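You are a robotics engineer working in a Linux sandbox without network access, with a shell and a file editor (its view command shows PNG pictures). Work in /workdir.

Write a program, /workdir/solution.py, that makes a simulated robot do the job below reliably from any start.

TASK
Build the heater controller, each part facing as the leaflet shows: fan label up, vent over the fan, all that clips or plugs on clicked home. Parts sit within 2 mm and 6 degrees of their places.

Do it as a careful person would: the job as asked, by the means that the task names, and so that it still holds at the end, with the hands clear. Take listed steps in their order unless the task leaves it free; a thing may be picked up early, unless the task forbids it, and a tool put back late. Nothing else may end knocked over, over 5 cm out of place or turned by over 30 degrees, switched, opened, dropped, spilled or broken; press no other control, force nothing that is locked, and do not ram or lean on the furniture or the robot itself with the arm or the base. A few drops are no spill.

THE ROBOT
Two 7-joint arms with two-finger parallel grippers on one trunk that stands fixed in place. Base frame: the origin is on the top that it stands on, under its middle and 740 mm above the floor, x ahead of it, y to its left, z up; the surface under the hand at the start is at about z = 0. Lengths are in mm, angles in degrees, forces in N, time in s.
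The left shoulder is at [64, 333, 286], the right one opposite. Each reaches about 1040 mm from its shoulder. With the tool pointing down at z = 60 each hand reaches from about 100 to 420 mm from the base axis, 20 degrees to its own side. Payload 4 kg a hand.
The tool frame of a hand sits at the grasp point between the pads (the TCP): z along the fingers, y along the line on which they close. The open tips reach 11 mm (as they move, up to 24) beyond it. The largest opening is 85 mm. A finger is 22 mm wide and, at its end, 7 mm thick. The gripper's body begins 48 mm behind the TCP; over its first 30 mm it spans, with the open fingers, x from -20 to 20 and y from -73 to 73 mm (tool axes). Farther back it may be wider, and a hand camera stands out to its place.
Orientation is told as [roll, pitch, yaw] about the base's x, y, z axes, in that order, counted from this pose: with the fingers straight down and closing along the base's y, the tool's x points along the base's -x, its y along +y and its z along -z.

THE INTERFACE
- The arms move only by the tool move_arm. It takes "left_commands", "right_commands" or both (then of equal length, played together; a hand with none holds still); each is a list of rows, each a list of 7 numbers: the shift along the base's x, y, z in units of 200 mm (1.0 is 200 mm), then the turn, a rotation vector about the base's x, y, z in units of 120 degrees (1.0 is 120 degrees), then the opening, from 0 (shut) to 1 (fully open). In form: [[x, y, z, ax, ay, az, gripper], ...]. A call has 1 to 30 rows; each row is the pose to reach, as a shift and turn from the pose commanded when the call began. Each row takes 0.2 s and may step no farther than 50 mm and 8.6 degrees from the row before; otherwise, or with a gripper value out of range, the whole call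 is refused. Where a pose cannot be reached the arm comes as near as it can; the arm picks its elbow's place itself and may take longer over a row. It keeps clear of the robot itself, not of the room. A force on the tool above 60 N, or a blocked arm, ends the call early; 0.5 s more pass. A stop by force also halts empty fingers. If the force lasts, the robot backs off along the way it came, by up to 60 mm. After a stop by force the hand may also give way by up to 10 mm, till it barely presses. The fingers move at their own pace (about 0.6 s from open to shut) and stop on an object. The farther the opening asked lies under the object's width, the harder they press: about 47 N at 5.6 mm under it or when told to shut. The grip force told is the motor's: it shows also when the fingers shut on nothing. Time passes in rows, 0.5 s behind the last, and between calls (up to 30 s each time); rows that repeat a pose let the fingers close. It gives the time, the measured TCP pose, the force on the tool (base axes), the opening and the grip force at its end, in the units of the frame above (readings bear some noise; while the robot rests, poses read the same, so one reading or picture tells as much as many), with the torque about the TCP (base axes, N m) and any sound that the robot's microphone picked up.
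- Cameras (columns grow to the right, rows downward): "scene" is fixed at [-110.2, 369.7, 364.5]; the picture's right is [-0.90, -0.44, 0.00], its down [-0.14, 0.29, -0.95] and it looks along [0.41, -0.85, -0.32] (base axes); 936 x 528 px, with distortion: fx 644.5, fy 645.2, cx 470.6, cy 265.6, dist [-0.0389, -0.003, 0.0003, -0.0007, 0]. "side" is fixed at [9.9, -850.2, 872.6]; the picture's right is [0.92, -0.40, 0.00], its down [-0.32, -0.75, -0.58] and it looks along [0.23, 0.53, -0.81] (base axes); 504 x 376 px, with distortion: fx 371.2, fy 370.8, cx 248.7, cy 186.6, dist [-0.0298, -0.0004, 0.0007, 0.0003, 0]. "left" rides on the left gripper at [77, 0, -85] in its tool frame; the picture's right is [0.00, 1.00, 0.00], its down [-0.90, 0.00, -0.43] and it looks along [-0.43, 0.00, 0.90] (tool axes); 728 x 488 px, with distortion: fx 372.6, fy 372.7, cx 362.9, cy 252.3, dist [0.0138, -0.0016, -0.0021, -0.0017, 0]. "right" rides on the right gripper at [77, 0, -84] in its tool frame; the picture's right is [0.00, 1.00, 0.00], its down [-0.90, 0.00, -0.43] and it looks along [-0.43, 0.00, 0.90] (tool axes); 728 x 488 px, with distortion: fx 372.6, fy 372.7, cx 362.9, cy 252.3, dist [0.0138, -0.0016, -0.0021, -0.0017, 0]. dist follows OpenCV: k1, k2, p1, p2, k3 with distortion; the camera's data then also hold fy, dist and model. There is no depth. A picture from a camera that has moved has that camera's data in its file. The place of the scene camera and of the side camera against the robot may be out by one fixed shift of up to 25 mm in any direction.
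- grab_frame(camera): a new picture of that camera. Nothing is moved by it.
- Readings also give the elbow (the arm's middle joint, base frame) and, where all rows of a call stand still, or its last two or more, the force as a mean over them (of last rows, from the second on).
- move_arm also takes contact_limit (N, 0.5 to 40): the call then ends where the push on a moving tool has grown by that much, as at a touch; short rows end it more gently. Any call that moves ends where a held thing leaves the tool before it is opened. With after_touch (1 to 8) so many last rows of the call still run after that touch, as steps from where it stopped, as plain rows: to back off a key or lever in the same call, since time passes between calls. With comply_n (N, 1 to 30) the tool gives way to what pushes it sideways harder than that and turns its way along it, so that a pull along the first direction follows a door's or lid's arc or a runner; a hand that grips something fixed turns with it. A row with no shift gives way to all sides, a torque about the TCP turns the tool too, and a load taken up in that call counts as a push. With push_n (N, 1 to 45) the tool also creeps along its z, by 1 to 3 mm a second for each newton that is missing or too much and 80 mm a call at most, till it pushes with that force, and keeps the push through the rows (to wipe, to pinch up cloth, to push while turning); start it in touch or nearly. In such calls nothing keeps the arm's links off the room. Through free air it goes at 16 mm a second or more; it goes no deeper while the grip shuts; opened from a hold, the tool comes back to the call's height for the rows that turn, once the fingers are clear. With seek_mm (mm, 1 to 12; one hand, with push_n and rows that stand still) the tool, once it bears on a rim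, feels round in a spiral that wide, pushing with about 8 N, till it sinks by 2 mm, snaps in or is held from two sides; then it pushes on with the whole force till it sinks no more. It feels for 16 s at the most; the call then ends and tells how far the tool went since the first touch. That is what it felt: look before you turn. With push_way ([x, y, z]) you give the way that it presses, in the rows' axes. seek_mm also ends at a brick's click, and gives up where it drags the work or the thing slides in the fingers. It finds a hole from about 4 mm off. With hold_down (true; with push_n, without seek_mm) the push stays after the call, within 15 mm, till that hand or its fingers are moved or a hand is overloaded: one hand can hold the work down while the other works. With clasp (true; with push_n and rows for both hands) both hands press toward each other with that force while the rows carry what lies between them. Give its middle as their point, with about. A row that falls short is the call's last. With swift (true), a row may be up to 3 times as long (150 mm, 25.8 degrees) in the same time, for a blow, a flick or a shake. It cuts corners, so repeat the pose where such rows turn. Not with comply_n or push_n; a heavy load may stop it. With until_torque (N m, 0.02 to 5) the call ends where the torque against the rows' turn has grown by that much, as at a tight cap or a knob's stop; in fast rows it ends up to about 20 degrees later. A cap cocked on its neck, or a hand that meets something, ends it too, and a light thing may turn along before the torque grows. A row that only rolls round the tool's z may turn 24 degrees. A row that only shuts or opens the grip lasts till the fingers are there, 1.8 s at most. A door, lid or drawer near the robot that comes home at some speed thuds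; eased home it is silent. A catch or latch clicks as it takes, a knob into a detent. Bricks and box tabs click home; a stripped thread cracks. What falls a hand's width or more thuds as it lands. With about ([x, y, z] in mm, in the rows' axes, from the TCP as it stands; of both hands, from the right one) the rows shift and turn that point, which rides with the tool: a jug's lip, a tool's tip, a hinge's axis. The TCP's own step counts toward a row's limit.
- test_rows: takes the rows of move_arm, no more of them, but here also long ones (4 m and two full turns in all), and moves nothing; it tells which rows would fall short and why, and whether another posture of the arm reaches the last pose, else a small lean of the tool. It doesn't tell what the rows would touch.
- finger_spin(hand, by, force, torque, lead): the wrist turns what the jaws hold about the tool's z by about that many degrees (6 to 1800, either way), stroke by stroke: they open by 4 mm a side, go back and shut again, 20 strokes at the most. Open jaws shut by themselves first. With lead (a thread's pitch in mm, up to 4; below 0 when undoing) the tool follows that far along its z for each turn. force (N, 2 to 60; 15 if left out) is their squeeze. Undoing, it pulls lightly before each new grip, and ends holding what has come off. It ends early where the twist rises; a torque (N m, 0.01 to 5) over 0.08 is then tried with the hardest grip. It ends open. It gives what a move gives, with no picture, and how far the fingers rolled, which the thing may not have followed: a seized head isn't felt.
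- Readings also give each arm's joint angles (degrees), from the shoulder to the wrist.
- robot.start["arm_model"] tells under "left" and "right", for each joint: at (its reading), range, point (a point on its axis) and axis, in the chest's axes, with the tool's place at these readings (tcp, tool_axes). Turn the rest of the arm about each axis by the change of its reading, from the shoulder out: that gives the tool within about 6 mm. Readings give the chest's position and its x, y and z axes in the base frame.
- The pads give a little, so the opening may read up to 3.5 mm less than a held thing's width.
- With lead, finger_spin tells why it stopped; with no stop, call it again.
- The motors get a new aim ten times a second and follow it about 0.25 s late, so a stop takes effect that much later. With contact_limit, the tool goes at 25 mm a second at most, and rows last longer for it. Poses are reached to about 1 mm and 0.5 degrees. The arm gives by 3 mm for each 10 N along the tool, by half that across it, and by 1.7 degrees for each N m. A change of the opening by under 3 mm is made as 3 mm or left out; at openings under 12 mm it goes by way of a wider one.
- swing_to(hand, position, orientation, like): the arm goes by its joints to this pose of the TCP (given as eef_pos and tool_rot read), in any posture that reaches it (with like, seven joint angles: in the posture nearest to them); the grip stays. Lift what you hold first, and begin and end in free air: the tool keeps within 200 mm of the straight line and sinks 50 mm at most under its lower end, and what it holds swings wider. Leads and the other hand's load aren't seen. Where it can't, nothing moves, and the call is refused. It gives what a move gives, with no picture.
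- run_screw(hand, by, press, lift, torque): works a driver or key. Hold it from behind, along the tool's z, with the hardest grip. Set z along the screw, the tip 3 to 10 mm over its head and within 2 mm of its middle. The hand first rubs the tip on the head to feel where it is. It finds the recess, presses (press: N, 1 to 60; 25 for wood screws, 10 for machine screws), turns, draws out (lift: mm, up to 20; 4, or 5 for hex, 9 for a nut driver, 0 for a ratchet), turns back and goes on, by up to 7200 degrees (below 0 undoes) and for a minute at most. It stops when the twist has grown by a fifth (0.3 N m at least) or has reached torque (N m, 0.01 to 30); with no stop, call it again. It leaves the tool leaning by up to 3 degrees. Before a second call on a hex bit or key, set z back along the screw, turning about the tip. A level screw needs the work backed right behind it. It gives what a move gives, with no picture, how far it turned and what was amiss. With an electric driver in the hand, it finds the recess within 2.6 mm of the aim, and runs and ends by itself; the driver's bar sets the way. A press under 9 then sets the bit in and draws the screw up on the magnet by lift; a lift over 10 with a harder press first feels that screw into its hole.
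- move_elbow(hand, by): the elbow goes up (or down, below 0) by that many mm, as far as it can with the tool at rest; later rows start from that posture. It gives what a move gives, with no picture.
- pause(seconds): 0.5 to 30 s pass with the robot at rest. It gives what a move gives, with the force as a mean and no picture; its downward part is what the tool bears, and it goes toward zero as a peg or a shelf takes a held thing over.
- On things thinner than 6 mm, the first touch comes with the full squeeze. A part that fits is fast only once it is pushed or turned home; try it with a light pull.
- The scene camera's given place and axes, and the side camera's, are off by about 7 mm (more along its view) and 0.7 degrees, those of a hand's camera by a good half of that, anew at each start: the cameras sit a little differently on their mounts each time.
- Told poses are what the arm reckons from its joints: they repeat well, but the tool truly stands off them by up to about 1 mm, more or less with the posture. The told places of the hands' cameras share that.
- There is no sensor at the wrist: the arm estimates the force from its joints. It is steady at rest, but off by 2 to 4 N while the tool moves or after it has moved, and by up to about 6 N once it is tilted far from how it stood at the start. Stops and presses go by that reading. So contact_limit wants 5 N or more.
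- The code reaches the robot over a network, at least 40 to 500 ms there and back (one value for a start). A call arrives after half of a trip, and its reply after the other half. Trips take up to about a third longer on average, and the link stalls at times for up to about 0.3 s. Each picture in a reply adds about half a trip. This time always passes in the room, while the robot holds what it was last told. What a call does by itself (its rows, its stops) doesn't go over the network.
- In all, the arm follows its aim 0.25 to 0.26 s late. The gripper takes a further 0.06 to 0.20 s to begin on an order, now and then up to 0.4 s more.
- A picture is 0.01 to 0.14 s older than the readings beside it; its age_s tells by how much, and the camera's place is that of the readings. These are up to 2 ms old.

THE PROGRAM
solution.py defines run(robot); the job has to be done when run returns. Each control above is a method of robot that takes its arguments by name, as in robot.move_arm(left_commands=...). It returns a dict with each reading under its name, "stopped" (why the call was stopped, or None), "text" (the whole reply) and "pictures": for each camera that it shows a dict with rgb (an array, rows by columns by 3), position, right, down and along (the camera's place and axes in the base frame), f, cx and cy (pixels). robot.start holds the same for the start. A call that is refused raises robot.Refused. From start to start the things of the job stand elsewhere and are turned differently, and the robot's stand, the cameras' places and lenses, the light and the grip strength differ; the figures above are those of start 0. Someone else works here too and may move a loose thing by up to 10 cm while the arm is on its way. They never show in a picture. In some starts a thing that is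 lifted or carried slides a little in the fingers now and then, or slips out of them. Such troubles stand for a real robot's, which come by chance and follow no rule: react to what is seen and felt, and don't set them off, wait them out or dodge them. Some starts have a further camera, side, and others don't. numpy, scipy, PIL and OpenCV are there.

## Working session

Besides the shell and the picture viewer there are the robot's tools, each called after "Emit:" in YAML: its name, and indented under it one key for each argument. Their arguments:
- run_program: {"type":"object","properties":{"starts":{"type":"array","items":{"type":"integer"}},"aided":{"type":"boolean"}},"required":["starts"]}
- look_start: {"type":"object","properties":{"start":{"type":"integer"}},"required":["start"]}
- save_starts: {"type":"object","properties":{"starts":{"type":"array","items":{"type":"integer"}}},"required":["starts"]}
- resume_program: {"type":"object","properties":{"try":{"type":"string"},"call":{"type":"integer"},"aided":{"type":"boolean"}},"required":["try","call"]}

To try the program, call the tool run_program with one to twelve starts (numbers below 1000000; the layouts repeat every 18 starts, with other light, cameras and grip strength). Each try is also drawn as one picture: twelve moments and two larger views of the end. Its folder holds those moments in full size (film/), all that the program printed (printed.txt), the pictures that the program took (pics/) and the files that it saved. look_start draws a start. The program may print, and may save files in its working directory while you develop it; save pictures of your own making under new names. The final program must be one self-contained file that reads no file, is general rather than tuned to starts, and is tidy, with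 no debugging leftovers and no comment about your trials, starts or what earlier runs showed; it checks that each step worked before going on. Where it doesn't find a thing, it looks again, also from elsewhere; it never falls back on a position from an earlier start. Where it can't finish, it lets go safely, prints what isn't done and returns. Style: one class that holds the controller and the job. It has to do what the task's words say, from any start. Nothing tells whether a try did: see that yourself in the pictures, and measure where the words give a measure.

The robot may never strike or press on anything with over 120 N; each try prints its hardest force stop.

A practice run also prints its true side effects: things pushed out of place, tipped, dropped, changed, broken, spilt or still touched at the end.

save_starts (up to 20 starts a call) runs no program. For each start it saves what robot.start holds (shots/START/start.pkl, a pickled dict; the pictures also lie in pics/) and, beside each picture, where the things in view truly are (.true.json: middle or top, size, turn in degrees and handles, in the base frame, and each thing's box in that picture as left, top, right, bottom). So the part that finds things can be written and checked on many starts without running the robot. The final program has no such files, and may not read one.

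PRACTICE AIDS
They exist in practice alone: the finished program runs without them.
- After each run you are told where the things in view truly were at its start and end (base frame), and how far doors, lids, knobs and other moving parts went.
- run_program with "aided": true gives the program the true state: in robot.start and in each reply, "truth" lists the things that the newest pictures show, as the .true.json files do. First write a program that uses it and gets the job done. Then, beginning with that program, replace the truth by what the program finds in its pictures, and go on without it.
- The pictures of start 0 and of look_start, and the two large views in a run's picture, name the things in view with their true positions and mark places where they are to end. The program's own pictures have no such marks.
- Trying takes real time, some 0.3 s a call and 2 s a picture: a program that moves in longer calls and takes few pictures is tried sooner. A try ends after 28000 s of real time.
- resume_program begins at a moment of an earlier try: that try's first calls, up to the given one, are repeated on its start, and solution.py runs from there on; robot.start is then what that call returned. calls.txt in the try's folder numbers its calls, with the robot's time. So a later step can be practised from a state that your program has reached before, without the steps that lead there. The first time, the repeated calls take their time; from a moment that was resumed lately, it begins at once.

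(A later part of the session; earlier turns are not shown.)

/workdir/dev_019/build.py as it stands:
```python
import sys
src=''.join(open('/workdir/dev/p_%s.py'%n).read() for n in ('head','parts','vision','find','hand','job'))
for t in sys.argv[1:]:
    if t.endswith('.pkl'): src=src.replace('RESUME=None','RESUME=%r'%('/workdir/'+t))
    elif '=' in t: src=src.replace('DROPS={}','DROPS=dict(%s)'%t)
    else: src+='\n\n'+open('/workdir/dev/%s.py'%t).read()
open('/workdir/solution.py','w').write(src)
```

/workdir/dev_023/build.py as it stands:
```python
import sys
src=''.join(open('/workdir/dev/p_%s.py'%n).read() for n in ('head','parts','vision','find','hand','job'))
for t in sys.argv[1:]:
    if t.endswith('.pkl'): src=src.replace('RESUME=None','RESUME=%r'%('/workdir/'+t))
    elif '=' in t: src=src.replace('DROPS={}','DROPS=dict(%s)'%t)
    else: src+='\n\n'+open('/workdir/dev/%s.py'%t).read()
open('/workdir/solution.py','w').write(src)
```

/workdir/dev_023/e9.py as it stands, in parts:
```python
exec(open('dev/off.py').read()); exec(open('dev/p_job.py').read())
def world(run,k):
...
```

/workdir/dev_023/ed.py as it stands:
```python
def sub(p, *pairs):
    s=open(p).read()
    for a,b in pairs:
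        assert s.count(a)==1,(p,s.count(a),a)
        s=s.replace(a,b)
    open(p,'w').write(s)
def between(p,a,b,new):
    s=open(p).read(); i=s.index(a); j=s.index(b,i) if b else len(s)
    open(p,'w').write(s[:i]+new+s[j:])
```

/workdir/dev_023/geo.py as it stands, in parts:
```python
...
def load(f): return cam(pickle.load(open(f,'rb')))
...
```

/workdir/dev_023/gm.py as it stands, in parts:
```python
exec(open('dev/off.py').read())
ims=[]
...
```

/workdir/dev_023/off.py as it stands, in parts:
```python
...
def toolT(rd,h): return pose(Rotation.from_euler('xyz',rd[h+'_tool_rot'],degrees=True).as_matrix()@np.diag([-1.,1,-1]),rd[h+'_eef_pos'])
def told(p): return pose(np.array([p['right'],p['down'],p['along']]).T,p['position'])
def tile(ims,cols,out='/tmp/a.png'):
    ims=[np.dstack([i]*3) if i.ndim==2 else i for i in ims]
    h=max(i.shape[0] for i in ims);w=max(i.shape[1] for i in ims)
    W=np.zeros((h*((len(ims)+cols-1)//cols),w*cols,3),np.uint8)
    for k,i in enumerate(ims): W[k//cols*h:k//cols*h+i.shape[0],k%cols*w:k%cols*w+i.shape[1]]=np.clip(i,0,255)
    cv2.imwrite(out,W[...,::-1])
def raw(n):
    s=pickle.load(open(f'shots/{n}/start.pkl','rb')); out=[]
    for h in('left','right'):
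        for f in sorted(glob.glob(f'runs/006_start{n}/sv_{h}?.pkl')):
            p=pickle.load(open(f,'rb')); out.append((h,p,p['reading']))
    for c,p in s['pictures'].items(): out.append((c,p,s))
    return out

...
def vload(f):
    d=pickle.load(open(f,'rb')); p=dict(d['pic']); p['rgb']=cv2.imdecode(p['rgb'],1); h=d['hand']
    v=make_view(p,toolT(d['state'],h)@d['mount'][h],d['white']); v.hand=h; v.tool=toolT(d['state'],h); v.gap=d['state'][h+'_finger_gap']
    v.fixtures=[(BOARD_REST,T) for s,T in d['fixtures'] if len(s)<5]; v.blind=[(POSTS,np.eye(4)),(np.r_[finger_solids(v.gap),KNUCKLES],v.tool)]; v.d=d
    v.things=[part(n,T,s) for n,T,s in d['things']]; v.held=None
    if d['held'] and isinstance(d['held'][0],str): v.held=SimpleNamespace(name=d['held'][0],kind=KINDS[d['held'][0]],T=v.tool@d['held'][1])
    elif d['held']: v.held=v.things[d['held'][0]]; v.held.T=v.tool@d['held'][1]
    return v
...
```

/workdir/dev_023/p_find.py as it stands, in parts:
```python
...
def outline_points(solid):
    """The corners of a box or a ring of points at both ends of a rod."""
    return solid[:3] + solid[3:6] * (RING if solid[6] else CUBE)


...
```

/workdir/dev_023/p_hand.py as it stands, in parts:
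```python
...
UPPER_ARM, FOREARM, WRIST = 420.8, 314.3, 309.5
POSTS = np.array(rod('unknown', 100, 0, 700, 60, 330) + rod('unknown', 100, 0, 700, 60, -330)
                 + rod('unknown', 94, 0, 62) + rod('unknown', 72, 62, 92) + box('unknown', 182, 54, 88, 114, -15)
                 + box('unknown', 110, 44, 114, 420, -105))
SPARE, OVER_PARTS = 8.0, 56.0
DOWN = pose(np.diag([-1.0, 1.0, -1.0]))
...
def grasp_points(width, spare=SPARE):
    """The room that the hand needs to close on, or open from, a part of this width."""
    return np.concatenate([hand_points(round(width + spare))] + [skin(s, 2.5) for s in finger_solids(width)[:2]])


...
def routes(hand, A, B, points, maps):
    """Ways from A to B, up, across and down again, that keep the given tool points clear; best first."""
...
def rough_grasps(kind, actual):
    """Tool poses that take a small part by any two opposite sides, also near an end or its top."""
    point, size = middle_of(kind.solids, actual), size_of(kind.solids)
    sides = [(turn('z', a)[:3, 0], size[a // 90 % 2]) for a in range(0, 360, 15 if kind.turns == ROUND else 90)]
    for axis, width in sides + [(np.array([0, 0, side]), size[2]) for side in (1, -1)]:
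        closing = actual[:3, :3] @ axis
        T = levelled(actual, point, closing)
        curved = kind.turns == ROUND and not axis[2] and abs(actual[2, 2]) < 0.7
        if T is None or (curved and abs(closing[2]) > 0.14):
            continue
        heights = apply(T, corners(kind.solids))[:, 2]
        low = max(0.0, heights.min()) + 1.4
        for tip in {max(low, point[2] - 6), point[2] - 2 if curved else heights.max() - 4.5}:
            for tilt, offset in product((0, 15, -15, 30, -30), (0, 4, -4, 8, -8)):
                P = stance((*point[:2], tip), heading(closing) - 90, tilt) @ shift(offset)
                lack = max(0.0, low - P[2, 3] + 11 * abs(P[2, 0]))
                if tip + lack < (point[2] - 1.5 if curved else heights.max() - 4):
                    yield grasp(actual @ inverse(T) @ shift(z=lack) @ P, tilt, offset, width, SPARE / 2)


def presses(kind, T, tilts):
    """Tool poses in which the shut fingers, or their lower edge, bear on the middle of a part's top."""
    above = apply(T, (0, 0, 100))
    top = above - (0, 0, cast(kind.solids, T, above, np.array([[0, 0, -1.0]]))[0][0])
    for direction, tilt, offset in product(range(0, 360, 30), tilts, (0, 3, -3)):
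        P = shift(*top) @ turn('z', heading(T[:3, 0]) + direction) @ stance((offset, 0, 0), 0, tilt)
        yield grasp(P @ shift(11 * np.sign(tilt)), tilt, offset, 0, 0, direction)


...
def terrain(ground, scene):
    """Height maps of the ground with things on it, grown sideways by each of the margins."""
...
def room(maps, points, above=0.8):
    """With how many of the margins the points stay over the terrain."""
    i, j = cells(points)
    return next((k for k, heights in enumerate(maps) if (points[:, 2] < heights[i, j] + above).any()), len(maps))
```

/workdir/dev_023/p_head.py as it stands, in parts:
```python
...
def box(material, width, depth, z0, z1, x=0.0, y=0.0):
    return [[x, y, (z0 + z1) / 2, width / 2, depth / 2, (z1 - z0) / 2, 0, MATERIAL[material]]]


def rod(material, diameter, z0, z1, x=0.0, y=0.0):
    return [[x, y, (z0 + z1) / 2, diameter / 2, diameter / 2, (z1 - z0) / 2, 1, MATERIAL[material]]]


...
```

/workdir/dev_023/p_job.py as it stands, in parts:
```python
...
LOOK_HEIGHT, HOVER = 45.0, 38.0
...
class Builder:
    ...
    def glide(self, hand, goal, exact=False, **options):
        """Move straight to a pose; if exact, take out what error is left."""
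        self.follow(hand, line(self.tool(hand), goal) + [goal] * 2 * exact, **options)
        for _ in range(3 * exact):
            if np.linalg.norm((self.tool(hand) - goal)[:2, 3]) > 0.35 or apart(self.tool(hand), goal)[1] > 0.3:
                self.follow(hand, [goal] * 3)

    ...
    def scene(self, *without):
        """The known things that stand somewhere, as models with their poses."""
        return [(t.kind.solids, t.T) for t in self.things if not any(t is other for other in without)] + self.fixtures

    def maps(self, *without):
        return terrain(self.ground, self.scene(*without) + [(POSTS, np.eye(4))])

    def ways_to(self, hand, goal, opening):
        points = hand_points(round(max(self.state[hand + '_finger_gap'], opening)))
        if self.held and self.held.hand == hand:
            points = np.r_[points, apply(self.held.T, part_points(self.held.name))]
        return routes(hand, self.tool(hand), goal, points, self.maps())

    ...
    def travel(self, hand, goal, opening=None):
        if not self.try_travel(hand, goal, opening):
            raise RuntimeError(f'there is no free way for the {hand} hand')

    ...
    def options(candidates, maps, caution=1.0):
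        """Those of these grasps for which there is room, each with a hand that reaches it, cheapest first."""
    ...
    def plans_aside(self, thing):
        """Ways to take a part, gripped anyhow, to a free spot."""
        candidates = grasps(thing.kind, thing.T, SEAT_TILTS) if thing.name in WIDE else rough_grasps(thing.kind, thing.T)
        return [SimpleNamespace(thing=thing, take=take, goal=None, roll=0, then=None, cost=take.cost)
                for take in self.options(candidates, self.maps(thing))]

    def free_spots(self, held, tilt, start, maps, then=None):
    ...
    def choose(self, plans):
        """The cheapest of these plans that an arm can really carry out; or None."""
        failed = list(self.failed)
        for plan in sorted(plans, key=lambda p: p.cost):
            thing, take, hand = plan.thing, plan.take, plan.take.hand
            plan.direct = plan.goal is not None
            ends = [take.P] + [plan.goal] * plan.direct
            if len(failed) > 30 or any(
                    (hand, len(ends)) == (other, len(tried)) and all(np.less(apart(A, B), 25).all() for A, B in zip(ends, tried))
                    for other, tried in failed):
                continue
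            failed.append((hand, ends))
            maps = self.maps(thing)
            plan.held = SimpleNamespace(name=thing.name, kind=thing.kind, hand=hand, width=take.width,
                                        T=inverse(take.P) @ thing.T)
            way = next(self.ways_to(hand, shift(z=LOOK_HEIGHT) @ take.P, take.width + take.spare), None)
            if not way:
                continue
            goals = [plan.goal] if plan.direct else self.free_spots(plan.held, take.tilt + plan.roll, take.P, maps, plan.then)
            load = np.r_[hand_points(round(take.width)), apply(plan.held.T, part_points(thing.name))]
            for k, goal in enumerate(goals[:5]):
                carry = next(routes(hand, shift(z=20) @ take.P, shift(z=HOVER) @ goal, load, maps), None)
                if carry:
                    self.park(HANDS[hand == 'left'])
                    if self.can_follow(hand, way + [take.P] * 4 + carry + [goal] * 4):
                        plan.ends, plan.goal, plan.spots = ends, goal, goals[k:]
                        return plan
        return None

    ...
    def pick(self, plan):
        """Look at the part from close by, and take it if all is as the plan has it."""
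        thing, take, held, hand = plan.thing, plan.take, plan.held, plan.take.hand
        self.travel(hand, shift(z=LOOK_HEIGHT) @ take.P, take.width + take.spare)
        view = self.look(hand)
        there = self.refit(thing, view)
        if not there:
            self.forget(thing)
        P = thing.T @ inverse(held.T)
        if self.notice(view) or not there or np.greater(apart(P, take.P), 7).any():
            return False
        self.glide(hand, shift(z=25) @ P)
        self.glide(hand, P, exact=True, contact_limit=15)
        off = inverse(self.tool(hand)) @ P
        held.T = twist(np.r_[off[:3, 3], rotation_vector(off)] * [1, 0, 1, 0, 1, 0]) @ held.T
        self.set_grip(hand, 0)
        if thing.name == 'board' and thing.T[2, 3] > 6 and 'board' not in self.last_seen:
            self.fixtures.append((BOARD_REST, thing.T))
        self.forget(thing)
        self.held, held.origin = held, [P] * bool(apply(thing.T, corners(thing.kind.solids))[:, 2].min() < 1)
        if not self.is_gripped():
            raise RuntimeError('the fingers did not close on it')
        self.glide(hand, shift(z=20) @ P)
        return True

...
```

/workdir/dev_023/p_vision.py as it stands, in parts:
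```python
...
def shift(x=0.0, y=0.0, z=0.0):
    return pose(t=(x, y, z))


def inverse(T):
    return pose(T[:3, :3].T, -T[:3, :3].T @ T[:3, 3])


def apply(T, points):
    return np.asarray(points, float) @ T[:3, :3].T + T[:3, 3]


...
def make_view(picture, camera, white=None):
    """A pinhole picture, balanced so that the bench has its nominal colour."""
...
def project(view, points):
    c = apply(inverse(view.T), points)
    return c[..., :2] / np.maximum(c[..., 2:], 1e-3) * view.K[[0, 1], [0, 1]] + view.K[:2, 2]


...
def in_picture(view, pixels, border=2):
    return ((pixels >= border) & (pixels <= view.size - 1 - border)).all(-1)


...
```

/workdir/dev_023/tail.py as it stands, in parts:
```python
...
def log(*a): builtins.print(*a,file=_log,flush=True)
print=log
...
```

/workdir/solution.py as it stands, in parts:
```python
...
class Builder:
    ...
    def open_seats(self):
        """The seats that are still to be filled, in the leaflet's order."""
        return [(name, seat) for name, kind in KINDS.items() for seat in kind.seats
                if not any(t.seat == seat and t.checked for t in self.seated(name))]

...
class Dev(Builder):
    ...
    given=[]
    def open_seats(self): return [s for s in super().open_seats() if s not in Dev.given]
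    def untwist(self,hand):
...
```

View /tmp/a.png

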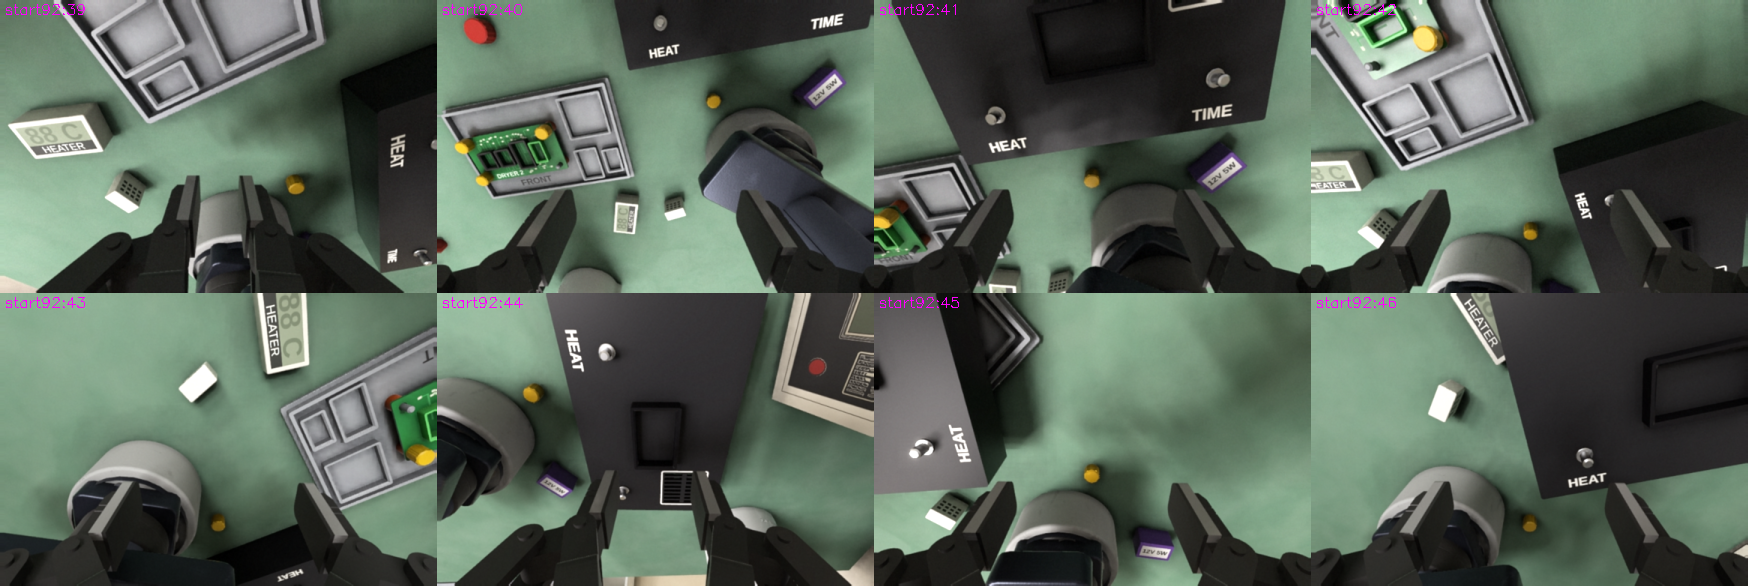

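View /workdir/runs/023_start92/film.png

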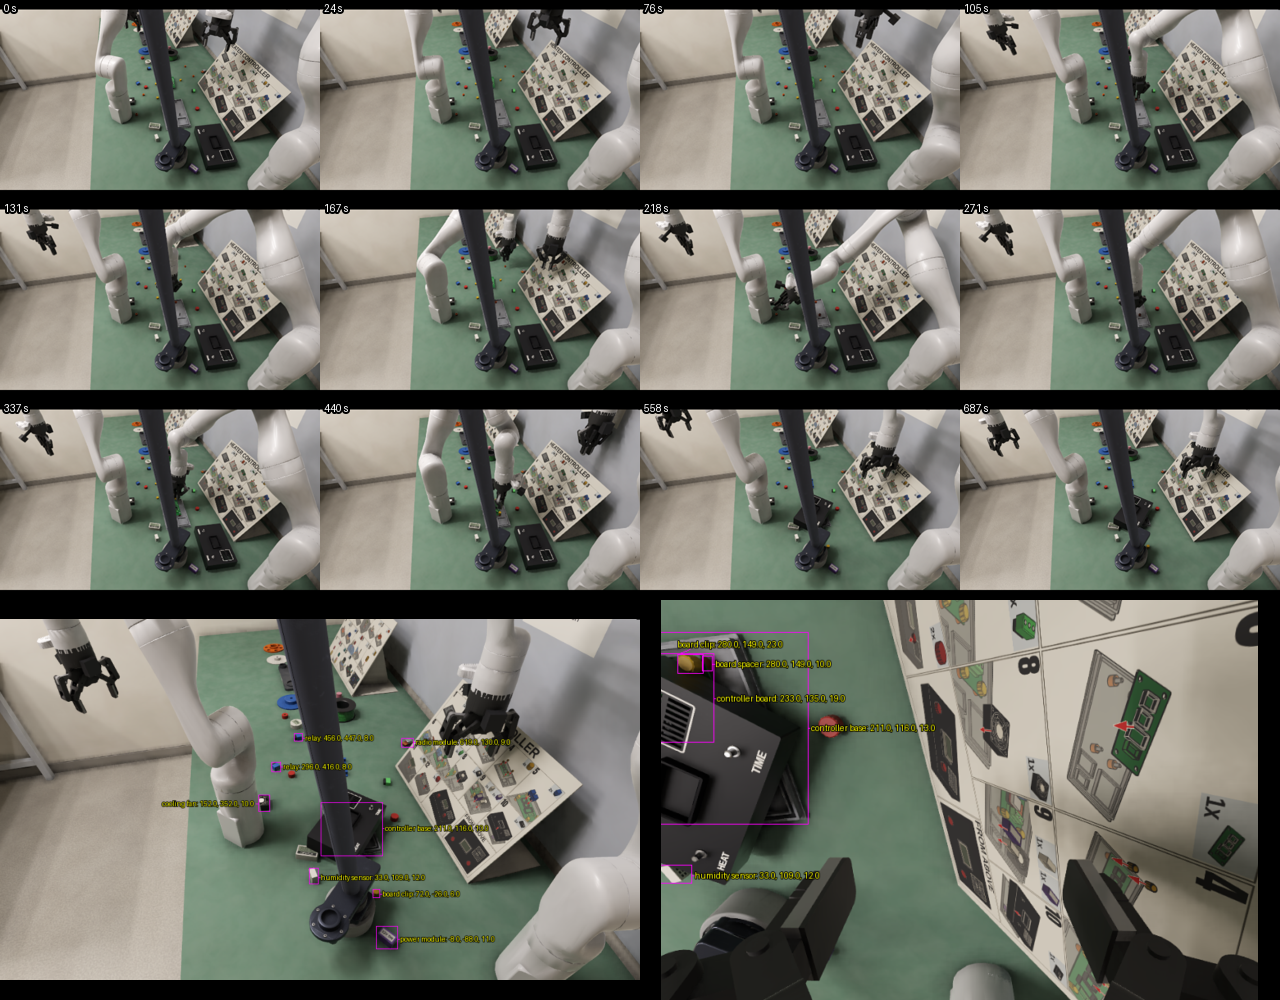

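```bash
cd /workdir && python3 - <<'E'
import re
for run,name,k in (('57','clip',3),('58','clip',0),('58','clip',3),('67','clip',0),('52','relay',1)):
    secs=re.split(r'(?m)^(?===)',open(f'runs/023_start{run}/log.txt').read())
    s=[x for x in secs if x.startswith('== '+name)][k]
    print(run,'\n'.join(l[:250] for l in s.split('\n') if not l.startswith('   elbow') and 'STOP: None' not in l)[-2600:])
E
```

```text
57 == clip #358 t=534.2 real=1002
 PLAN #359 clip right dir=90 tilt=0 cost=0.8 direct spin -45 [493.  88.  29.] -> [207. 127.  46.]
  v42 refit clip s=0.72 d [-0.71  0.75  0.  ] 0.0 z 0.05
  v43 held clip slide=-1.1 q=0.27 gap 12.9
  v43 refit assembly s=0.67 d [ 0.09 -0.16 -0.41] -0.11 z -0.09
  push [0.24 0.24] 6.8:1 6.8:4 6.8:9 6.7:12(-3,-3) 6.7:16(-2,-4) 6.7:20(-2,-5) | left [ 0.24 -0.36  6.64] [ 0.  0. -1.]
  v44 held clip slide=-1.1 q=0.24 gap 12.9
  v44 refit assembly s=0.66 d [ 0.12 -0.38 -0.2 ] -0.22 z -0.28
  push [ 0.04 -0.03] 7.5:3 7.4:8 7.3:12 7.2:16(-2,-4) | left [-0.16  0.17  7.24] [-1. -0.  2.]
  v45 held clip slide=-1.0 q=0.29 gap 12.9
  v45 refit assembly s=0.68 d [ 0.2  -0.04  0.12] -0.01 z -0.16
  push [ 0.27 -0.1 ] 6.6:-1 6.3:4 6.3:8 6.2:12(-2,-4) 6.2:16(-2,-5) | left [0.37 0.8  6.21] [-0. -2.  1.]
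  v46 held clip slide=-1.1 q=0.30 gap 12.9
  v46 refit assembly s=0.66 d [-0.12  0.38 -0.14] 0.06 z -0.3
  push [-0.03  0.28] 7.3:2 7.2:6 7.2:10 7.2:14 7.1:18 | left [-0.43 -0.52  7.45] [-0.  2. -0.]
  v47 held clip slide=-1.1 q=0.30 gap 12.9
  v47 refit assembly s=0.68 d [ 0.04 -0.04  0.14] 0.03 z -0.16
  push [-0.25 -0.47] 6.7:3 6.1:5 3.3:1 0.9:6 0.8:10(-0,-4) 0.7:14(-1,-4) 0.7:17(-2,-6) -0.2:19(-1,-4)<snap> | left [-0.55 -0.77 -0.09] [-0. -1.  0.]
  v48 refit assembly s=0.65 d [ 0.81 -0.98  0.27] -0.3 z 0.11
  v48 seated clip q=0.76 a=0.91 [-0.48 -0.12  0.  ] 0.0

58 == clip #218 t=286.6 real=721
 PLAN #219 clip left dir=150 tilt=0 cost=0.6 direct spin 75 [353.  13.  29.] -> [ 347. -215.   45.]
  v29 refit clip s=0.75 d [-0.89 -0.63  0.  ] 0.0 z 0.05
  v30 held clip slide=-0.2 q=0.31 gap 12.7
  v30 refit assembly s=0.70 d [-0.07  0.36 -0.13] -0.08 z -0.7
  push [ 0.29 -0.11] 7.3:2 6.4:5 6.4:7 6.3:12(-2,4) 6.3:15(-3,4) 6.3:18(-3,5) | left [-0.51 -0.71  5.75] [-0. -2.  1.]
  v31 held clip slide=-0.2 q=0.34 gap 12.7
  v31 refit assembly s=0.65 d [0.26 0.14 0.08] -0.04 z -0.62
  push [-0.16  0.73] 8.5:2 8.2:5 8.1:10 8.1:13(-2,4) 8.1:16(-2,4) 8.0:18(-2,4) | left [ 0.74 -0.87  8.07] [-0.  0.  1.]
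  v32 held clip slide=-0.2 q=0.31 gap 12.7
  v32 refit assembly s=0.63 d [-0.04 -0.34  0.05] -0.04 z -0.57
  push [-0.29 -0.06] 6.4:-2 6.3:2 6.3:5 6.3:9(-3,3) -0.1:2<snap> | left [ 0.01 -0.46 -0.08] [-0. -0. -1.]
  v33 refit assembly s=0.64 d [ 0.48 -0.4   0.09] -0.06 z -0.49
  v33 seated clip q=0.68 a=0.94 [-0.95 -0.12  0.  ] 0.0

58 == clip #399 t=504.6 real=1015
 PLAN #400 clip left dir=300 tilt=0 cost=0.7 direct spin -255 [ 126. -217.   29.] -> [ 305. -305.   45.]
  v45 refit clip s=0.77 d [0.84 0.06 0.  ] 0.0 z 0.05
  v46 held clip slide=0.8 q=0.37 gap 12.7
  v46 refit assembly s=0.52 d [ 0.54 -0.12 -0.08] -0.11 z -0.41
  push [ 0.18 -0.09] 7.2:1 7.1:3 7.1:7 7.1:9(-2,4) 7.1:12(-2,4) 7.1:14(-2,4) 7.0:17(-2,5) | left [-0.22 -0.09  6.86] [-2. -2.  0.]
  v47 held clip slide=-0.7 q=0.39 gap 12.7
  v47 refit assembly s=0.48 d [0.14 0.02 0.05] -0.06 z -0.36
  push [-0.  -0.6] 7.5:2 7.3:5 7.0:8 7.0:11 7.0:14 7.0:17(-2,4) | left [-0.3   0.4   6.91] [-0. -2.  1.]
  v48 held clip slide=-0.7 q=0.42 gap 12.7
  v48 refit assembly s=0.52 d [-0.98  0.21  0.16] -0.34 z -0.2
  push [0.59 0.4 ] 7.2:3 7.2:6 7.1:10 7.0:13(-4,3) 7.0:15(-4,4) 6.9:17 | left [-0.21 -0.9   6.85] [-3. -0.  3.]
  v49 held clip slide=-0.7 q=0.42 gap 12.7
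  v49 refit assembly s=0.48 d [-0.25 -0.16 -0.25] 0.05 z -0.45
  push [0.44 0.85] 7.4:2 7.3:5 7.3:8 7.3:10 7.3:13(-2,4) 7.2:16(-2,4) | left [0.34 0.65 7.1 ] [-0. -2.  2.]
  v50 held clip slide=-0.7 q=0.42 gap 12.7
  v50 refit assembly s=0.48 d [ 0.16 -0.24  0.28] 0.02 z -0.17
  push [ 0.43 -0.49] 6.5:2 4.6:2 2.4:2 1.3:5 1.3:7(-2,4) 1.2:8 1.2:12(-1,4) 1.1:16(-2,6) 0.0:16(-1,6)<snap> | left [-0.07 -0.29  0.12] [2. 1. 2.]
  v51 refit assembly s=0.57 d [-0.65  0.38 -0.15] 0.01 z -0.32
  v51 seated clip q=0.64 a=0.95 [0.24 0.48 0.  ] 0.0

67 == clip #234 t=332.3 real=772
 PLAN #235 clip left dir=150 tilt=0 cost=1.8 direct spin 75 [378. -79.  29.] -> [ 261. -350.   46.]
  v29 refit clip s=0.72 d [-0.65 -0.36  0.  ] 0.0 z 0.05
  v30 held clip slide=-0.5 q=0.37 gap 12.8
  v30 refit assembly s=0.73 d [ 0.44 -0.52 -0.34] 0.15 z -0.29
  push [0.24 0.3 ] 7.1:1 6.8:4 6.8:7 6.8:11 6.8:12 6.7:14(-2,4) 6.7:18(-1,4) | left [-0.46 -0.7   6.54] [0. 0. 2.]
  v31 held clip slide=-0.4 q=0.34 gap 12.8
  v31 refit assembly s=0.66 d [ 0.42 -0.06  0.31] -0.0 z 0.01
  push [ 0.15 -0.35] 7.5:2 7.4:4 7.4:7 7.4:10 7.2:12 6.6:14(-3,4) 6.4:17(-3,3) | left [-0.15 -0.15  6.83] [-0. -0.  0.]
  v32 held clip slide=-0.5 q=0.38 gap 12.8
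  v32 refit assembly s=0.67 d [-0.11  0.09 -0.29] -0.13 z -0.27
  push [-0.07 -0.48] 6.5:2 6.6:4 6.6:7 6.6:10 6.5:13(-1,6) 6.5:15 6.5:18(-0,5) | left [-0.67  0.32  5.32] [ 2.  0. -0.]
  v33 held clip slide=-0.5 q=0.34 gap 12.8
  v33 refit assembly s=0.66 d [ 0.09 -0.01  0.35] -0.04 z 0.08
  push [ 0.12 -0.52] 6.0:0 6.0:3 1.4:0 1.0:2 1.0:5 0.9:8 0.9:10 0.9:14(-2,4) 0.4:16(-3,6) 0.4:18(-2,6) 0.4:20(-3,5) 0.3:22(-2,5) -0.6:25(-3,4)<snap> | left [-0.28  0.48 -0.53] [-1. -2.  0.]
  v34 refit assembly s=0.75 d [0.15 1.72 0.08] 0.12 z 0.16
  v34 seated clip q=0.80 a=0.81 [-0.65  0.06  0.  ] 0.0

52 == relay #498 t=690.5 real=1219
 PLAN #499 relay left dir=90 tilt=0 cost=11.0 stage roll 0 [438. 110.  28.] -> [202.  26.  28.]
  v55 refit relay s=0.70 d [-0.1   0.44  0.  ] -0.99 z 8.0
  v56 staged relay slide=0.3 q=0.53 gap 18.9
  push 5.6:-0 3.3:-0 1.3:-0 0.2:2 0.2:6 | left [ 0.27 -0.47  0.2 ] [ 0. -0. -1.]
 PLAN #521 relay left dir=90 tilt=-39 cost=7.9 stage roll 90 [217.  20.  27.] -> [210.  43.  28.]
  v57 refit relay s=0.68 d [ 1.28 -0.29  0.  ] -0.9 z 8.0
  v58 staged relay slide=0.4 q=0.56 gap 19.2
  push 5.1:1 2.9:1 2.3:6 | left [-0.48 -0.82  2.28] [0. 1. 1.]
 PLAN #544 relay left dir=270 tilt=0 cost=1.7 direct spin 0 [202.  29.  37.] -> [332.  72.  54.]
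  v59 refit relay s=0.73 d [-0.04 -0.49  0.  ] -1.76 z 0.0
  v60 held relay slide=-0.3 q=0.46 gap 19.2
  v60 refit assembly s=0.71 d [ 0.05 -0.21  0.1 ] -0.02 z -0.29
  v60 refit board s=0.64 d [0.14 0.09 0.  ] -0.34 z 14.71
  push [ 0.12 -0.09] 7.3:1 7.0:4 6.3:8 5.7:11 5.0:16 5.0:20 4.2:24 2.9:24(-3,2) 2.6:30(-4,3) | left [-0.08 -0.39  2.69] [-0.  0.  1.]
  v61 refit assembly s=0.70 d [ 0.44 -0.28 -0.33] -0.08 z -0.62
  v61 seated relay q=0.81 a=0.94 [-0.25  1.59  0.  ] -0.4
  push 3.0:10 2.9:14 2.8:19 2.0:20 1.9:25 1.6:29 1.4:33 0.7:38(-6,1) 0.7:42(-5,2) 0.6:47(-6,2) 0.5:52(-5,3) | left [ 0.89 -3.49  0.57] [-1.  0. -1.]
```

```bash
cd /workdir && python3 - <<'E'
import re,glob
secs=re.split(r'(?m)^(?===)',open(f'runs/023_start52/log.txt').read())
for k,s in enumerate(secs):
    if s.startswith(('== relay','== radio')):
        print(s.split('\n')[0]); print('\n'.join(l[:330] for l in s.split('\n') if l.startswith('  push') and l.count(':')>6))
print()
# final heights at snap for relays
for f in sorted(glob.glob('runs/023_*/log.txt')):
    name=None; out=[]
    for l in open(f):
        if l.startswith('=='): name=l.split()[1]
        if l.startswith('  push') and name=='relay' and 'snap' in l:
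            st=re.findall(r'(-?\d+\.\d):(-?\d+)',l.split('|')[0]); out.append(' '.join(f'{a}:{b}' for a,b in st[-4:]))
    print(f[9:16],out)
E
```

```text
== relay #378 t=508.2 real=1018
  push [0.29 0.  ] 7.4:2 6.5:5 5.5:8 5.1:12 4.3:16 3.8:19 2.8:23 2.7:27 | left [ 1.19 -0.4   2.42] [ 1. -0.  0.]
== relay #498 t=690.5 real=1219
  push [ 0.12 -0.09] 7.3:1 7.0:4 6.3:8 5.7:11 5.0:16 5.0:20 4.2:24 2.9:24(-3,2) 2.6:30(-4,3) | left [-0.08 -0.39  2.69] [-0.  0.  1.]
  push 3.0:10 2.9:14 2.8:19 2.0:20 1.9:25 1.6:29 1.4:33 0.7:38(-6,1) 0.7:42(-5,2) 0.6:47(-6,2) 0.5:52(-5,3) | left [ 0.89 -3.49  0.57] [-1.  0. -1.]
== radio #600 t=816.2 real=1430
  push [ 0.05 -0.02] 6.9:-0 6.1:2 5.1:4 5.0:8 5.0:15 4.9:20 4.9:24 4.8:28 | left [ 0.35 -1.82  4.59] [ 1. -1. -1.]
  push 3.7:-1 0.6:2 0.5:6 0.4:10 0.3:17 0.2:22(-3,4) -1.0:24(-5,2)<snap> | left [-0.03  0.25 -0.67] [-2. -0. -0.]

start50 ['2.4:25 2.3:30 0.6:31 -1.2:32', '3.1:15 2.3:19 1.6:23 -1.3:21']
start51 ['2.1:17 1.9:23 0.4:26 -1.0:30', '1.3:13 1.2:18 0.7:24 -0.5:29']
start52 ['2.2:12 2.1:17 2.0:21 -0.0:23']
start53 ['1.9:25 1.8:29 1.7:34 -1.0:33', '0.2:26 0.1:30 -0.0:32 -1.1:35']
start54 ['4.4:12 3.4:16 2.5:20 0.6:19', '2.2:24 2.1:31 0.7:30 -1.4:33']
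start55 ['5.5:16 5.1:20 3.7:21 1.2:22', '1.5:17 1.4:23 0.1:25 -1.4:28']
start57 ['3.8:15 3.0:19 2.0:23 -0.3:23', '3.8:14 2.4:18 1.6:20 -0.7:19']
start58 ['3.6:17 3.5:20 2.7:21 0.4:20', '4.0:21 3.7:23 3.2:26 0.3:23']
start59 ['1.9:29 1.7:34 1.3:39 -1.4:37', '3.0:26 2.8:31 0.8:32 -0.7:35']
start63 ['1.3:22 0.2:26 0.1:30 -0.7:34', '3.4:1 1.7:12 1.6:17 0.6:22']
start67 ['1.6:7 1.5:13 0.5:19 -0.3:22', '2.4:22 2.3:25 1.0:25 -0.9:26']
start92 []
```

```bash
cd /workdir && cat > dev/pole.py <<'E'
exec(open('dev/off.py').read())
ims=[]
for n in sorted(int(d.split('/')[-1]) for d in glob.glob('shots/*')):
    s=pickle.load(open(f'shots/{n}/start.pkl','rb'))
    for c,p in s['pictures'].items():
        if c not in('scene','side'): continue
        v=make_view(p,told(p)); o=project(v,np.array([[-30,0,130.]]))[0]; d=np.linalg.norm(v.T[:3,3]-[-30,0,130])
        if not in_picture(v,o,40) or apply(inverse(v.T),[0,0,100])[2]<50: continue
        side=abs((v.T[:3,3]-[-30,0,130])[1])/d
        print(n,c,v.T[:3,3].round(),round(side,2),round(v.K[0,0]/d,2))
        h=int(190*v.K[0,0]/d); M=np.array([[220/h,0,220-o[0]*220/h],[0,220/h,220-o[1]*220/h]])
        im=cv2.warpAffine(np.clip(v.rgb*1.5,0,255).astype(np.uint8),M,(440,440),flags=cv2.INTER_CUBIC)
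        for sol in POSTS[2:]:
            q=project(v,outline_points(sol))@M[:,:2].T+M[:,2]; cv2.polylines(im,[cv2.convexHull(q.astype(np.int32))],True,(255,255,0),1)
        cv2.putText(im,f'{n} {c}',(4,14),0,.5,(255,0,255),1); ims.append((side*v.K[0,0]/d,im))
ims.sort(key=lambda t:-t[0]); tile([i for _,i in ims[:8]],4)
E
python3 dev/pole.py | head -30
```

```text
0 scene [-110.  370.  364.] 0.83 1.45
0 side [  10. -850.  873.] 0.75 0.33
1 scene [   58. -1212.   646.] 0.92 0.44
2 scene [342. 978. 500.] 0.88 0.59
2 side [-334.   20.  839.] 0.03 0.54
3 scene [-256. -390.  696.] 0.54 0.95
3 side [224. 836. 597.] 0.84 0.45
4 scene [-350.  388.  403.] 0.68 1.2
4 side [ -76. -952.  783.] 0.82 0.36
5 scene [ -305. -1189.  1171.] 0.74 0.43
7 scene [224. 905. 411.] 0.92 0.65
7 side [-130. -489.  836.] 0.57 0.44
8 scene [ 231. 1043.  360.] 0.95 0.62
8 side [-373.  -46.  644.] 0.07 0.67
9 side [ 530. -878.  861.] 0.69 0.29
10 scene [346. 472. 361.] 0.73 1.02
10 side [ -57. -909.  836.] 0.79 0.35
11 scene [ 374. -190. 1007.] 0.19 0.58
11 side [  44. -881.  873.] 0.76 0.3
12 scene [ 497. -662.  772.] 0.62 0.49
12 side [ -80.  207. 1118.] 0.2 0.42
13 scene [ -235. -1195.   954.] 0.82 0.47
14 side [ -215. -1326.   927.] 0.85 0.31
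15 scene [  132. -1133.   693.] 0.89 0.45
15 side [ -443. -1546.  1141.] 0.82 0.26
16 scene [-140.  423.  878.] 0.49 0.79
16 side [ -99.   69. 1373.] 0.06 0.39
17 scene [639. 952. 465.] 0.79 0.53
17 side [-415. -108.  594.] 0.18 0.71
```

View /tmp/a.png

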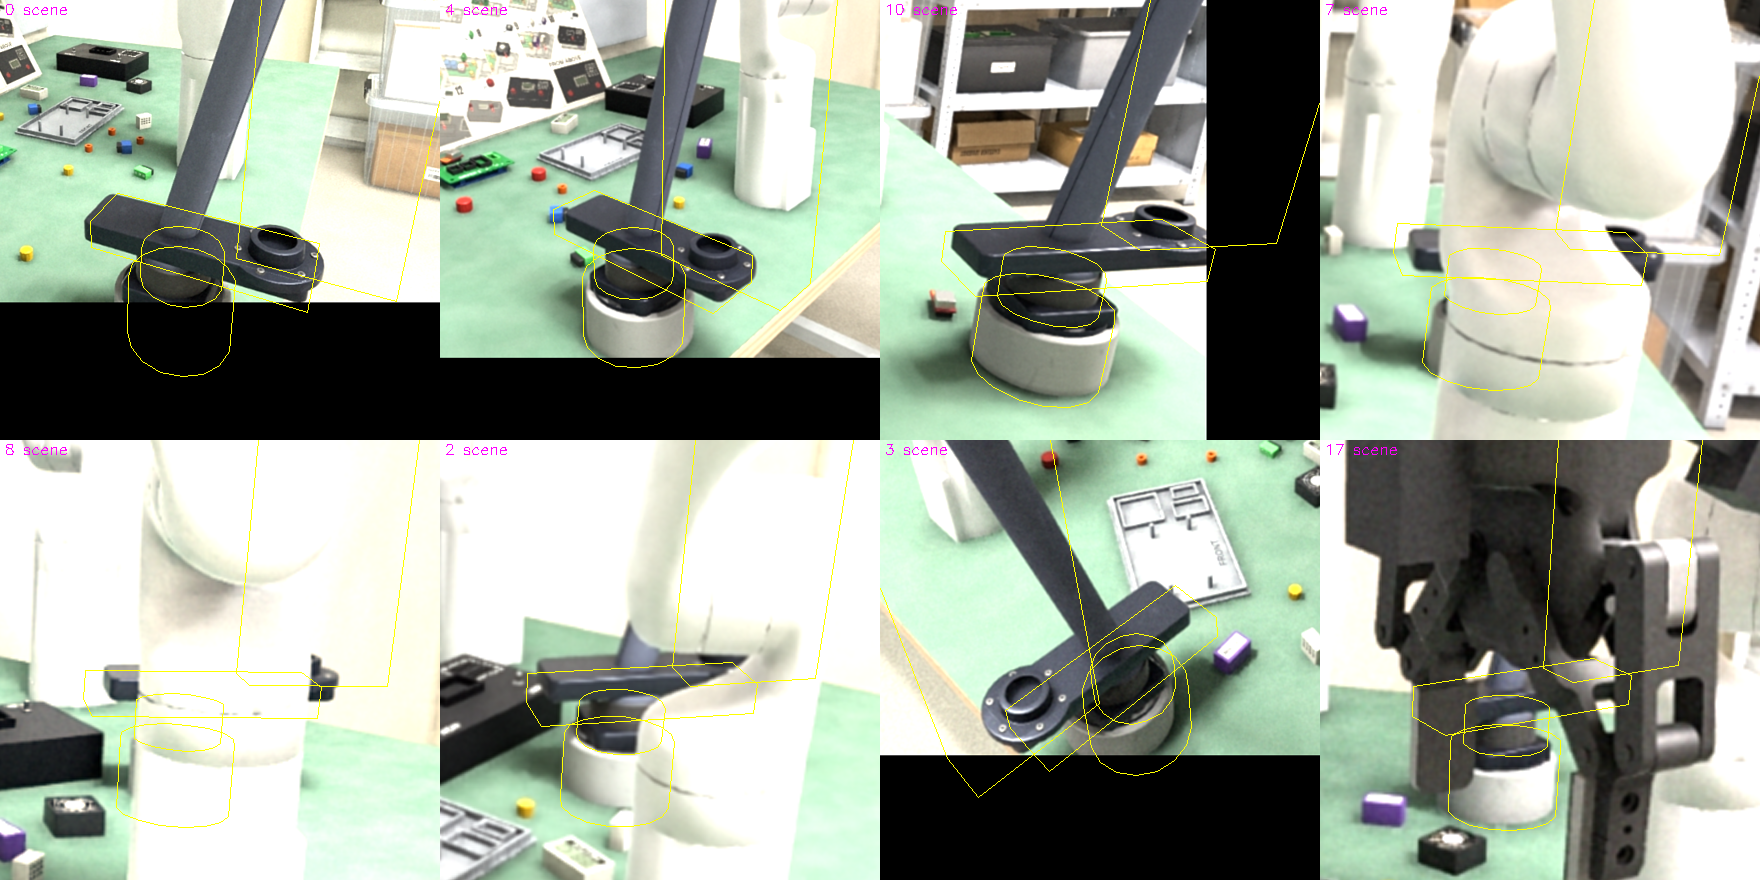

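```bash
cd /workdir && cat > dev/pole2.py <<'E'
exec(open('dev/off.py').read())
NEW=np.array(rod('unknown', 94, 0, 62) + rod('unknown', 72, 62, 92) + box('unknown', 182, 54, 88, 114, -15)+rod('unknown',76,88,126,-76)
   +[box('unknown', 48, 34, z, z + 50, 23 - 0.27 * z)[0] for z in range(114, 700, 50)])
c=[]
for f in sorted(glob.glob('runs/023_start5[0237]/v0[01]*.pkl')+glob.glob('runs/023_start92/v*.pkl')):
    d=pickle.load(open(f,'rb')); T=toolT(d['state'],d['hand'])@d['mount'][d['hand']]
    q=apply(inverse(T),[-10,0,190.]); 
    if q[2]>60 and abs(q[0]/q[2])<.75 and -.55<q[1]/q[2]<.2 and int(f[-7:-4])>0: c.append((q[2],f))
ims=[]
for _,f in sorted(c)[:8]:
    v=vload(f); im=np.clip(v.rgb*1.3,0,255).astype(np.uint8).copy()
    for sol in NEW:
        p=outline_points(sol)
        if apply(inverse(v.T),p)[:,2].min()>10: cv2.polylines(im,[cv2.convexHull(project(v,p).astype(np.int32))],True,(255,255,0),1)
    cv2.putText(im,f[9:],(4,14),0,.5,(255,0,255),1); ims.append(cv2.resize(im,None,fx=.62,fy=.62,interpolation=cv2.INTER_AREA))
for n,c in((0,'scene'),(4,'scene'),(10,'scene'),(3,'scene')):
    p=pickle.load(open(f'shots/{n}/start.pkl','rb'))['pictures'][c]; v=make_view(p,told(p)); im=np.clip(v.rgb,0,255).astype(np.uint8).copy()
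    for sol in NEW:
        p=outline_points(sol)
        if apply(inverse(v.T),p)[:,2].min()>10: cv2.polylines(im,[cv2.convexHull(project(v,p).astype(np.int32))],True,(255,255,0),1)
    ims.append(cv2.resize(im,(451,302),interpolation=cv2.INTER_AREA))
tile(ims,4)
E
python3 dev/pole2.py
```

```text
(no output)
```

View /tmp/a.png

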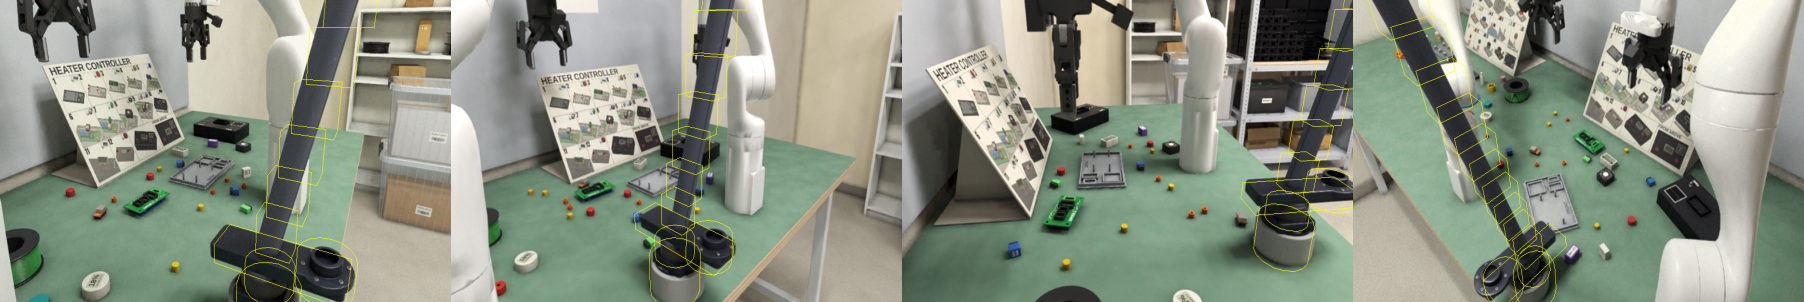

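```bash
cd /workdir && python3 - <<'E'
exec(open('dev/ed.py').read())
H='dev/p_hand.py'; J='dev/p_job.py'
between(H,"POSTS = np.array(","SPARE, OVER_PARTS",
'''# The arms' posts, and between them the trunk: its foot, a pole that leans back, and last the plate that overhangs.
POSTS = np.array(rod('unknown', 100, 0, 700, 60, 330) + rod('unknown', 100, 0, 700, 60, -330)
                 + rod('unknown', 94, 0, 62) + rod('unknown', 72, 62, 92) + rod('unknown', 76, 88, 126, -76)
                 + [box('unknown', 56, 34, z, z + 80, 18 - z / 4)[0] for z in range(114, 520, 80)]
                 + box('unknown', 182, 54, 88, 114, -15))
''')
sub(H,
("for tilt, offset in product((0, 15, -15, 30, -30), (0, 4, -4, 8, -8)):","for tilt, offset in product((0, 15, -15, 30, -30, 45, -45), (0, 4, -4, 8, -8)):"),
("def presses(kind, T, tilts):",
'''def clears_plate(way):
    points = apply(way.P, grasp_points(way.width, way.spare))
    return (np.abs(points - POSTS[-1, :3]) - POSTS[-1, 3:6]).max(1).min() > 4


def presses(kind, T, tilts):'''))
sub(J,
('''        """Ways to take a part, gripped anyhow, to a free spot."""
''','''        """Ways to take a part, gripped anyhow and even from under the trunk's plate, to a free spot."""
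'''),
('''        return [SimpleNamespace(thing=thing, take=take, goal=None, roll=0, then=None, cost=take.cost)
                for take in self.options(candidates, self.maps(thing))]
''','''        maps = terrain(self.ground, self.scene(thing) + [(POSTS[:-1], np.eye(4))])
        return [SimpleNamespace(thing=thing, take=take, goal=None, roll=0, then=None, cost=take.cost)
                for take in self.options(filter(clears_plate, candidates), maps)]
'''),
('''            way = next(self.ways_to(hand, shift(z=LOOK_HEIGHT) @ take.P, take.width + take.spare), None)
''','''            overhung = not room(maps, apply(take.P, grasp_points(take.width, take.spare)))
            plan.way_out = -80 * take.P[:3, 2] if overhung else np.array([0, 0, LOOK_HEIGHT])
            hover = shift(*plan.way_out) @ take.P
            way = next(self.ways_to(hand, hover, take.width + take.spare), None)
'''),
("carry = next(routes(hand, shift(z=20) @ take.P, shift(z=HOVER) @ goal, load, maps), None)","carry = next(routes(hand, hover, shift(z=HOVER) @ goal, load, maps), None)"),
("self.travel(hand, shift(z=LOOK_HEIGHT) @ take.P, take.width + take.spare)","self.travel(hand, shift(*plan.way_out) @ take.P, take.width + take.spare)"),
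("        self.glide(hand, shift(z=25) @ P)\n","        self.glide(hand, shift(*0.55 * plan.way_out) @ P)\n"),
("        self.glide(hand, shift(z=20) @ P)\n","        self.glide(hand, shift(*plan.way_out) @ P)\n"),
)
E
PRESS= python3 dev/dry.py 0 2 3 8 10
```

```text
0: [l90] spa:r(1) [r-90] spa:l(1) spa:l18(4) spa:l18(4) [l90] boa:r(1) cli:r(0) [r-90] cli:l(1) [l90] cli:r(1) cli:r-32(6) [r-90] rel:r>0(11) rel:r-39>90(7) rel:r(0) [r-90] rel:l18>0(12) rel:l>0(11) rel:l-39>90(8) [l90] rel:r(2) rad:r(1) plu:r-45>90(8) plu:r(1) fan:r(0) sen:r-18(3) pow:r(1) hoo:r(0) dis:r(0) kno:r-6(1) kno:r-12(2)  sim 530 real 14
2: [l90] [r40] [l90] [r40] [l90] [r25] [l90] [r25] FAIL RuntimeError('no spacer is to be seen')Traceback (most recent call last):
  File "<string>", line 1931, in fit
  File "<string>", line 1876, in bring
  File "<string>", line 1554, in search
RuntimeError: no spacer is to be seen

During handling of the above exception, another exception occurred:

Traceback (most recent call last):
  File "/workdir/dev/dry.py", line 54, in <module>
    try: b.build()
         ~~~~~~~^^
  File "<string>", line 1948, in build
  File "<string>", line 1936, in fit
  File "/workdir/dev/dry.py", line 41, in trace
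    if w=='TROUBLE': raise KeyError(a[0])
                     ^^^^^^^^^^^^^^^^^^^^
KeyError: RuntimeError('no spacer is to be seen')

During handling of the above exception, another exception occurred:

Traceback (most recent call last):
  File "/workdir/dev/dry.py", line 56, in <module>
    print('FAIL',e); things,seat=b.last; th=things[0]
                                 ^^^^^^
AttributeError: 'Dry' object has no attribute 'last'
```

```bash
cd /workdir && python3 dev/dry.py 3 8 10 | cut -c1-420; python3 dev/build.py tail runs/023_start92/s0337.pkl && python3 - <<'E'
s=open('solution.py').read()
s=s.replace("    def open_seats(self): return [s for s in super().open_seats() if s not in Dev.given]","    def open_seats(self): return [s for s in super().open_seats() if s[0] in ('clip','radio')]")
open('solution.py','w').write(s)
E
```

```text
3: [l90] spa:r(1) spa:r(1) [r-90] spa:l-12(3) spa:l-6(2) boa:l-6(2) cli:l(1) cli:l(0) [l90] cli:r(1) cli:r(1) [r-90] rel:l-45>90(8) rel:l(0) rel:l>0(11) rel:l-45>90(8) rel:l(2) rad:l-6(4) [l90] plu:r-39>90(8) plu:r(1) fan:r(0) sen:r(0) [r-90] pow:l-12(5) [l90] hoo:r(1) dis:r(0) kno:r(0) kno:r-6(1)  sim 547 real 15
8: [l90] [r25] spa:l(1) spa:l(1) spa:l(1) [l90] spa:r12(4) boa:r(0) [r25] cli:l(1) cli:l(1) cli:l(1) cli:l(0) rel:l-45>90(7) rel:l(0) rel:l-39>90(8) rel:l6(2) [l90] rad:r(2) plu:r45>-90(8) plu:r>0(6) plu:r(2) fan:r(0) sen:r(0) pow:r(0) hoo:r(1) [r25] dis:l(1) [l90] kno:r(1) kno:r(0)  sim 436 real 15
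10: [l90] spa:r-6(3) spa:r-12(3) [r-90] spa:l(1) spa:l6(2) [l90] boa:r(1) cli:r-6(2) cli:r(0) [r-90] cli:l(1) cli:l18(4) rel:l45>-90(7) [l90] rel:r(1) rel:r-45>90(8) rel:r(1) rad:r51>0(8) rad:r(1) plu:r45>-90(8) plu:r(2) fan:r-32(6) sen:r(0) pow:r(0) hoo:r(1) dis:r(1) kno:r(1) kno:r-18(3)  sim 499 real 12
```

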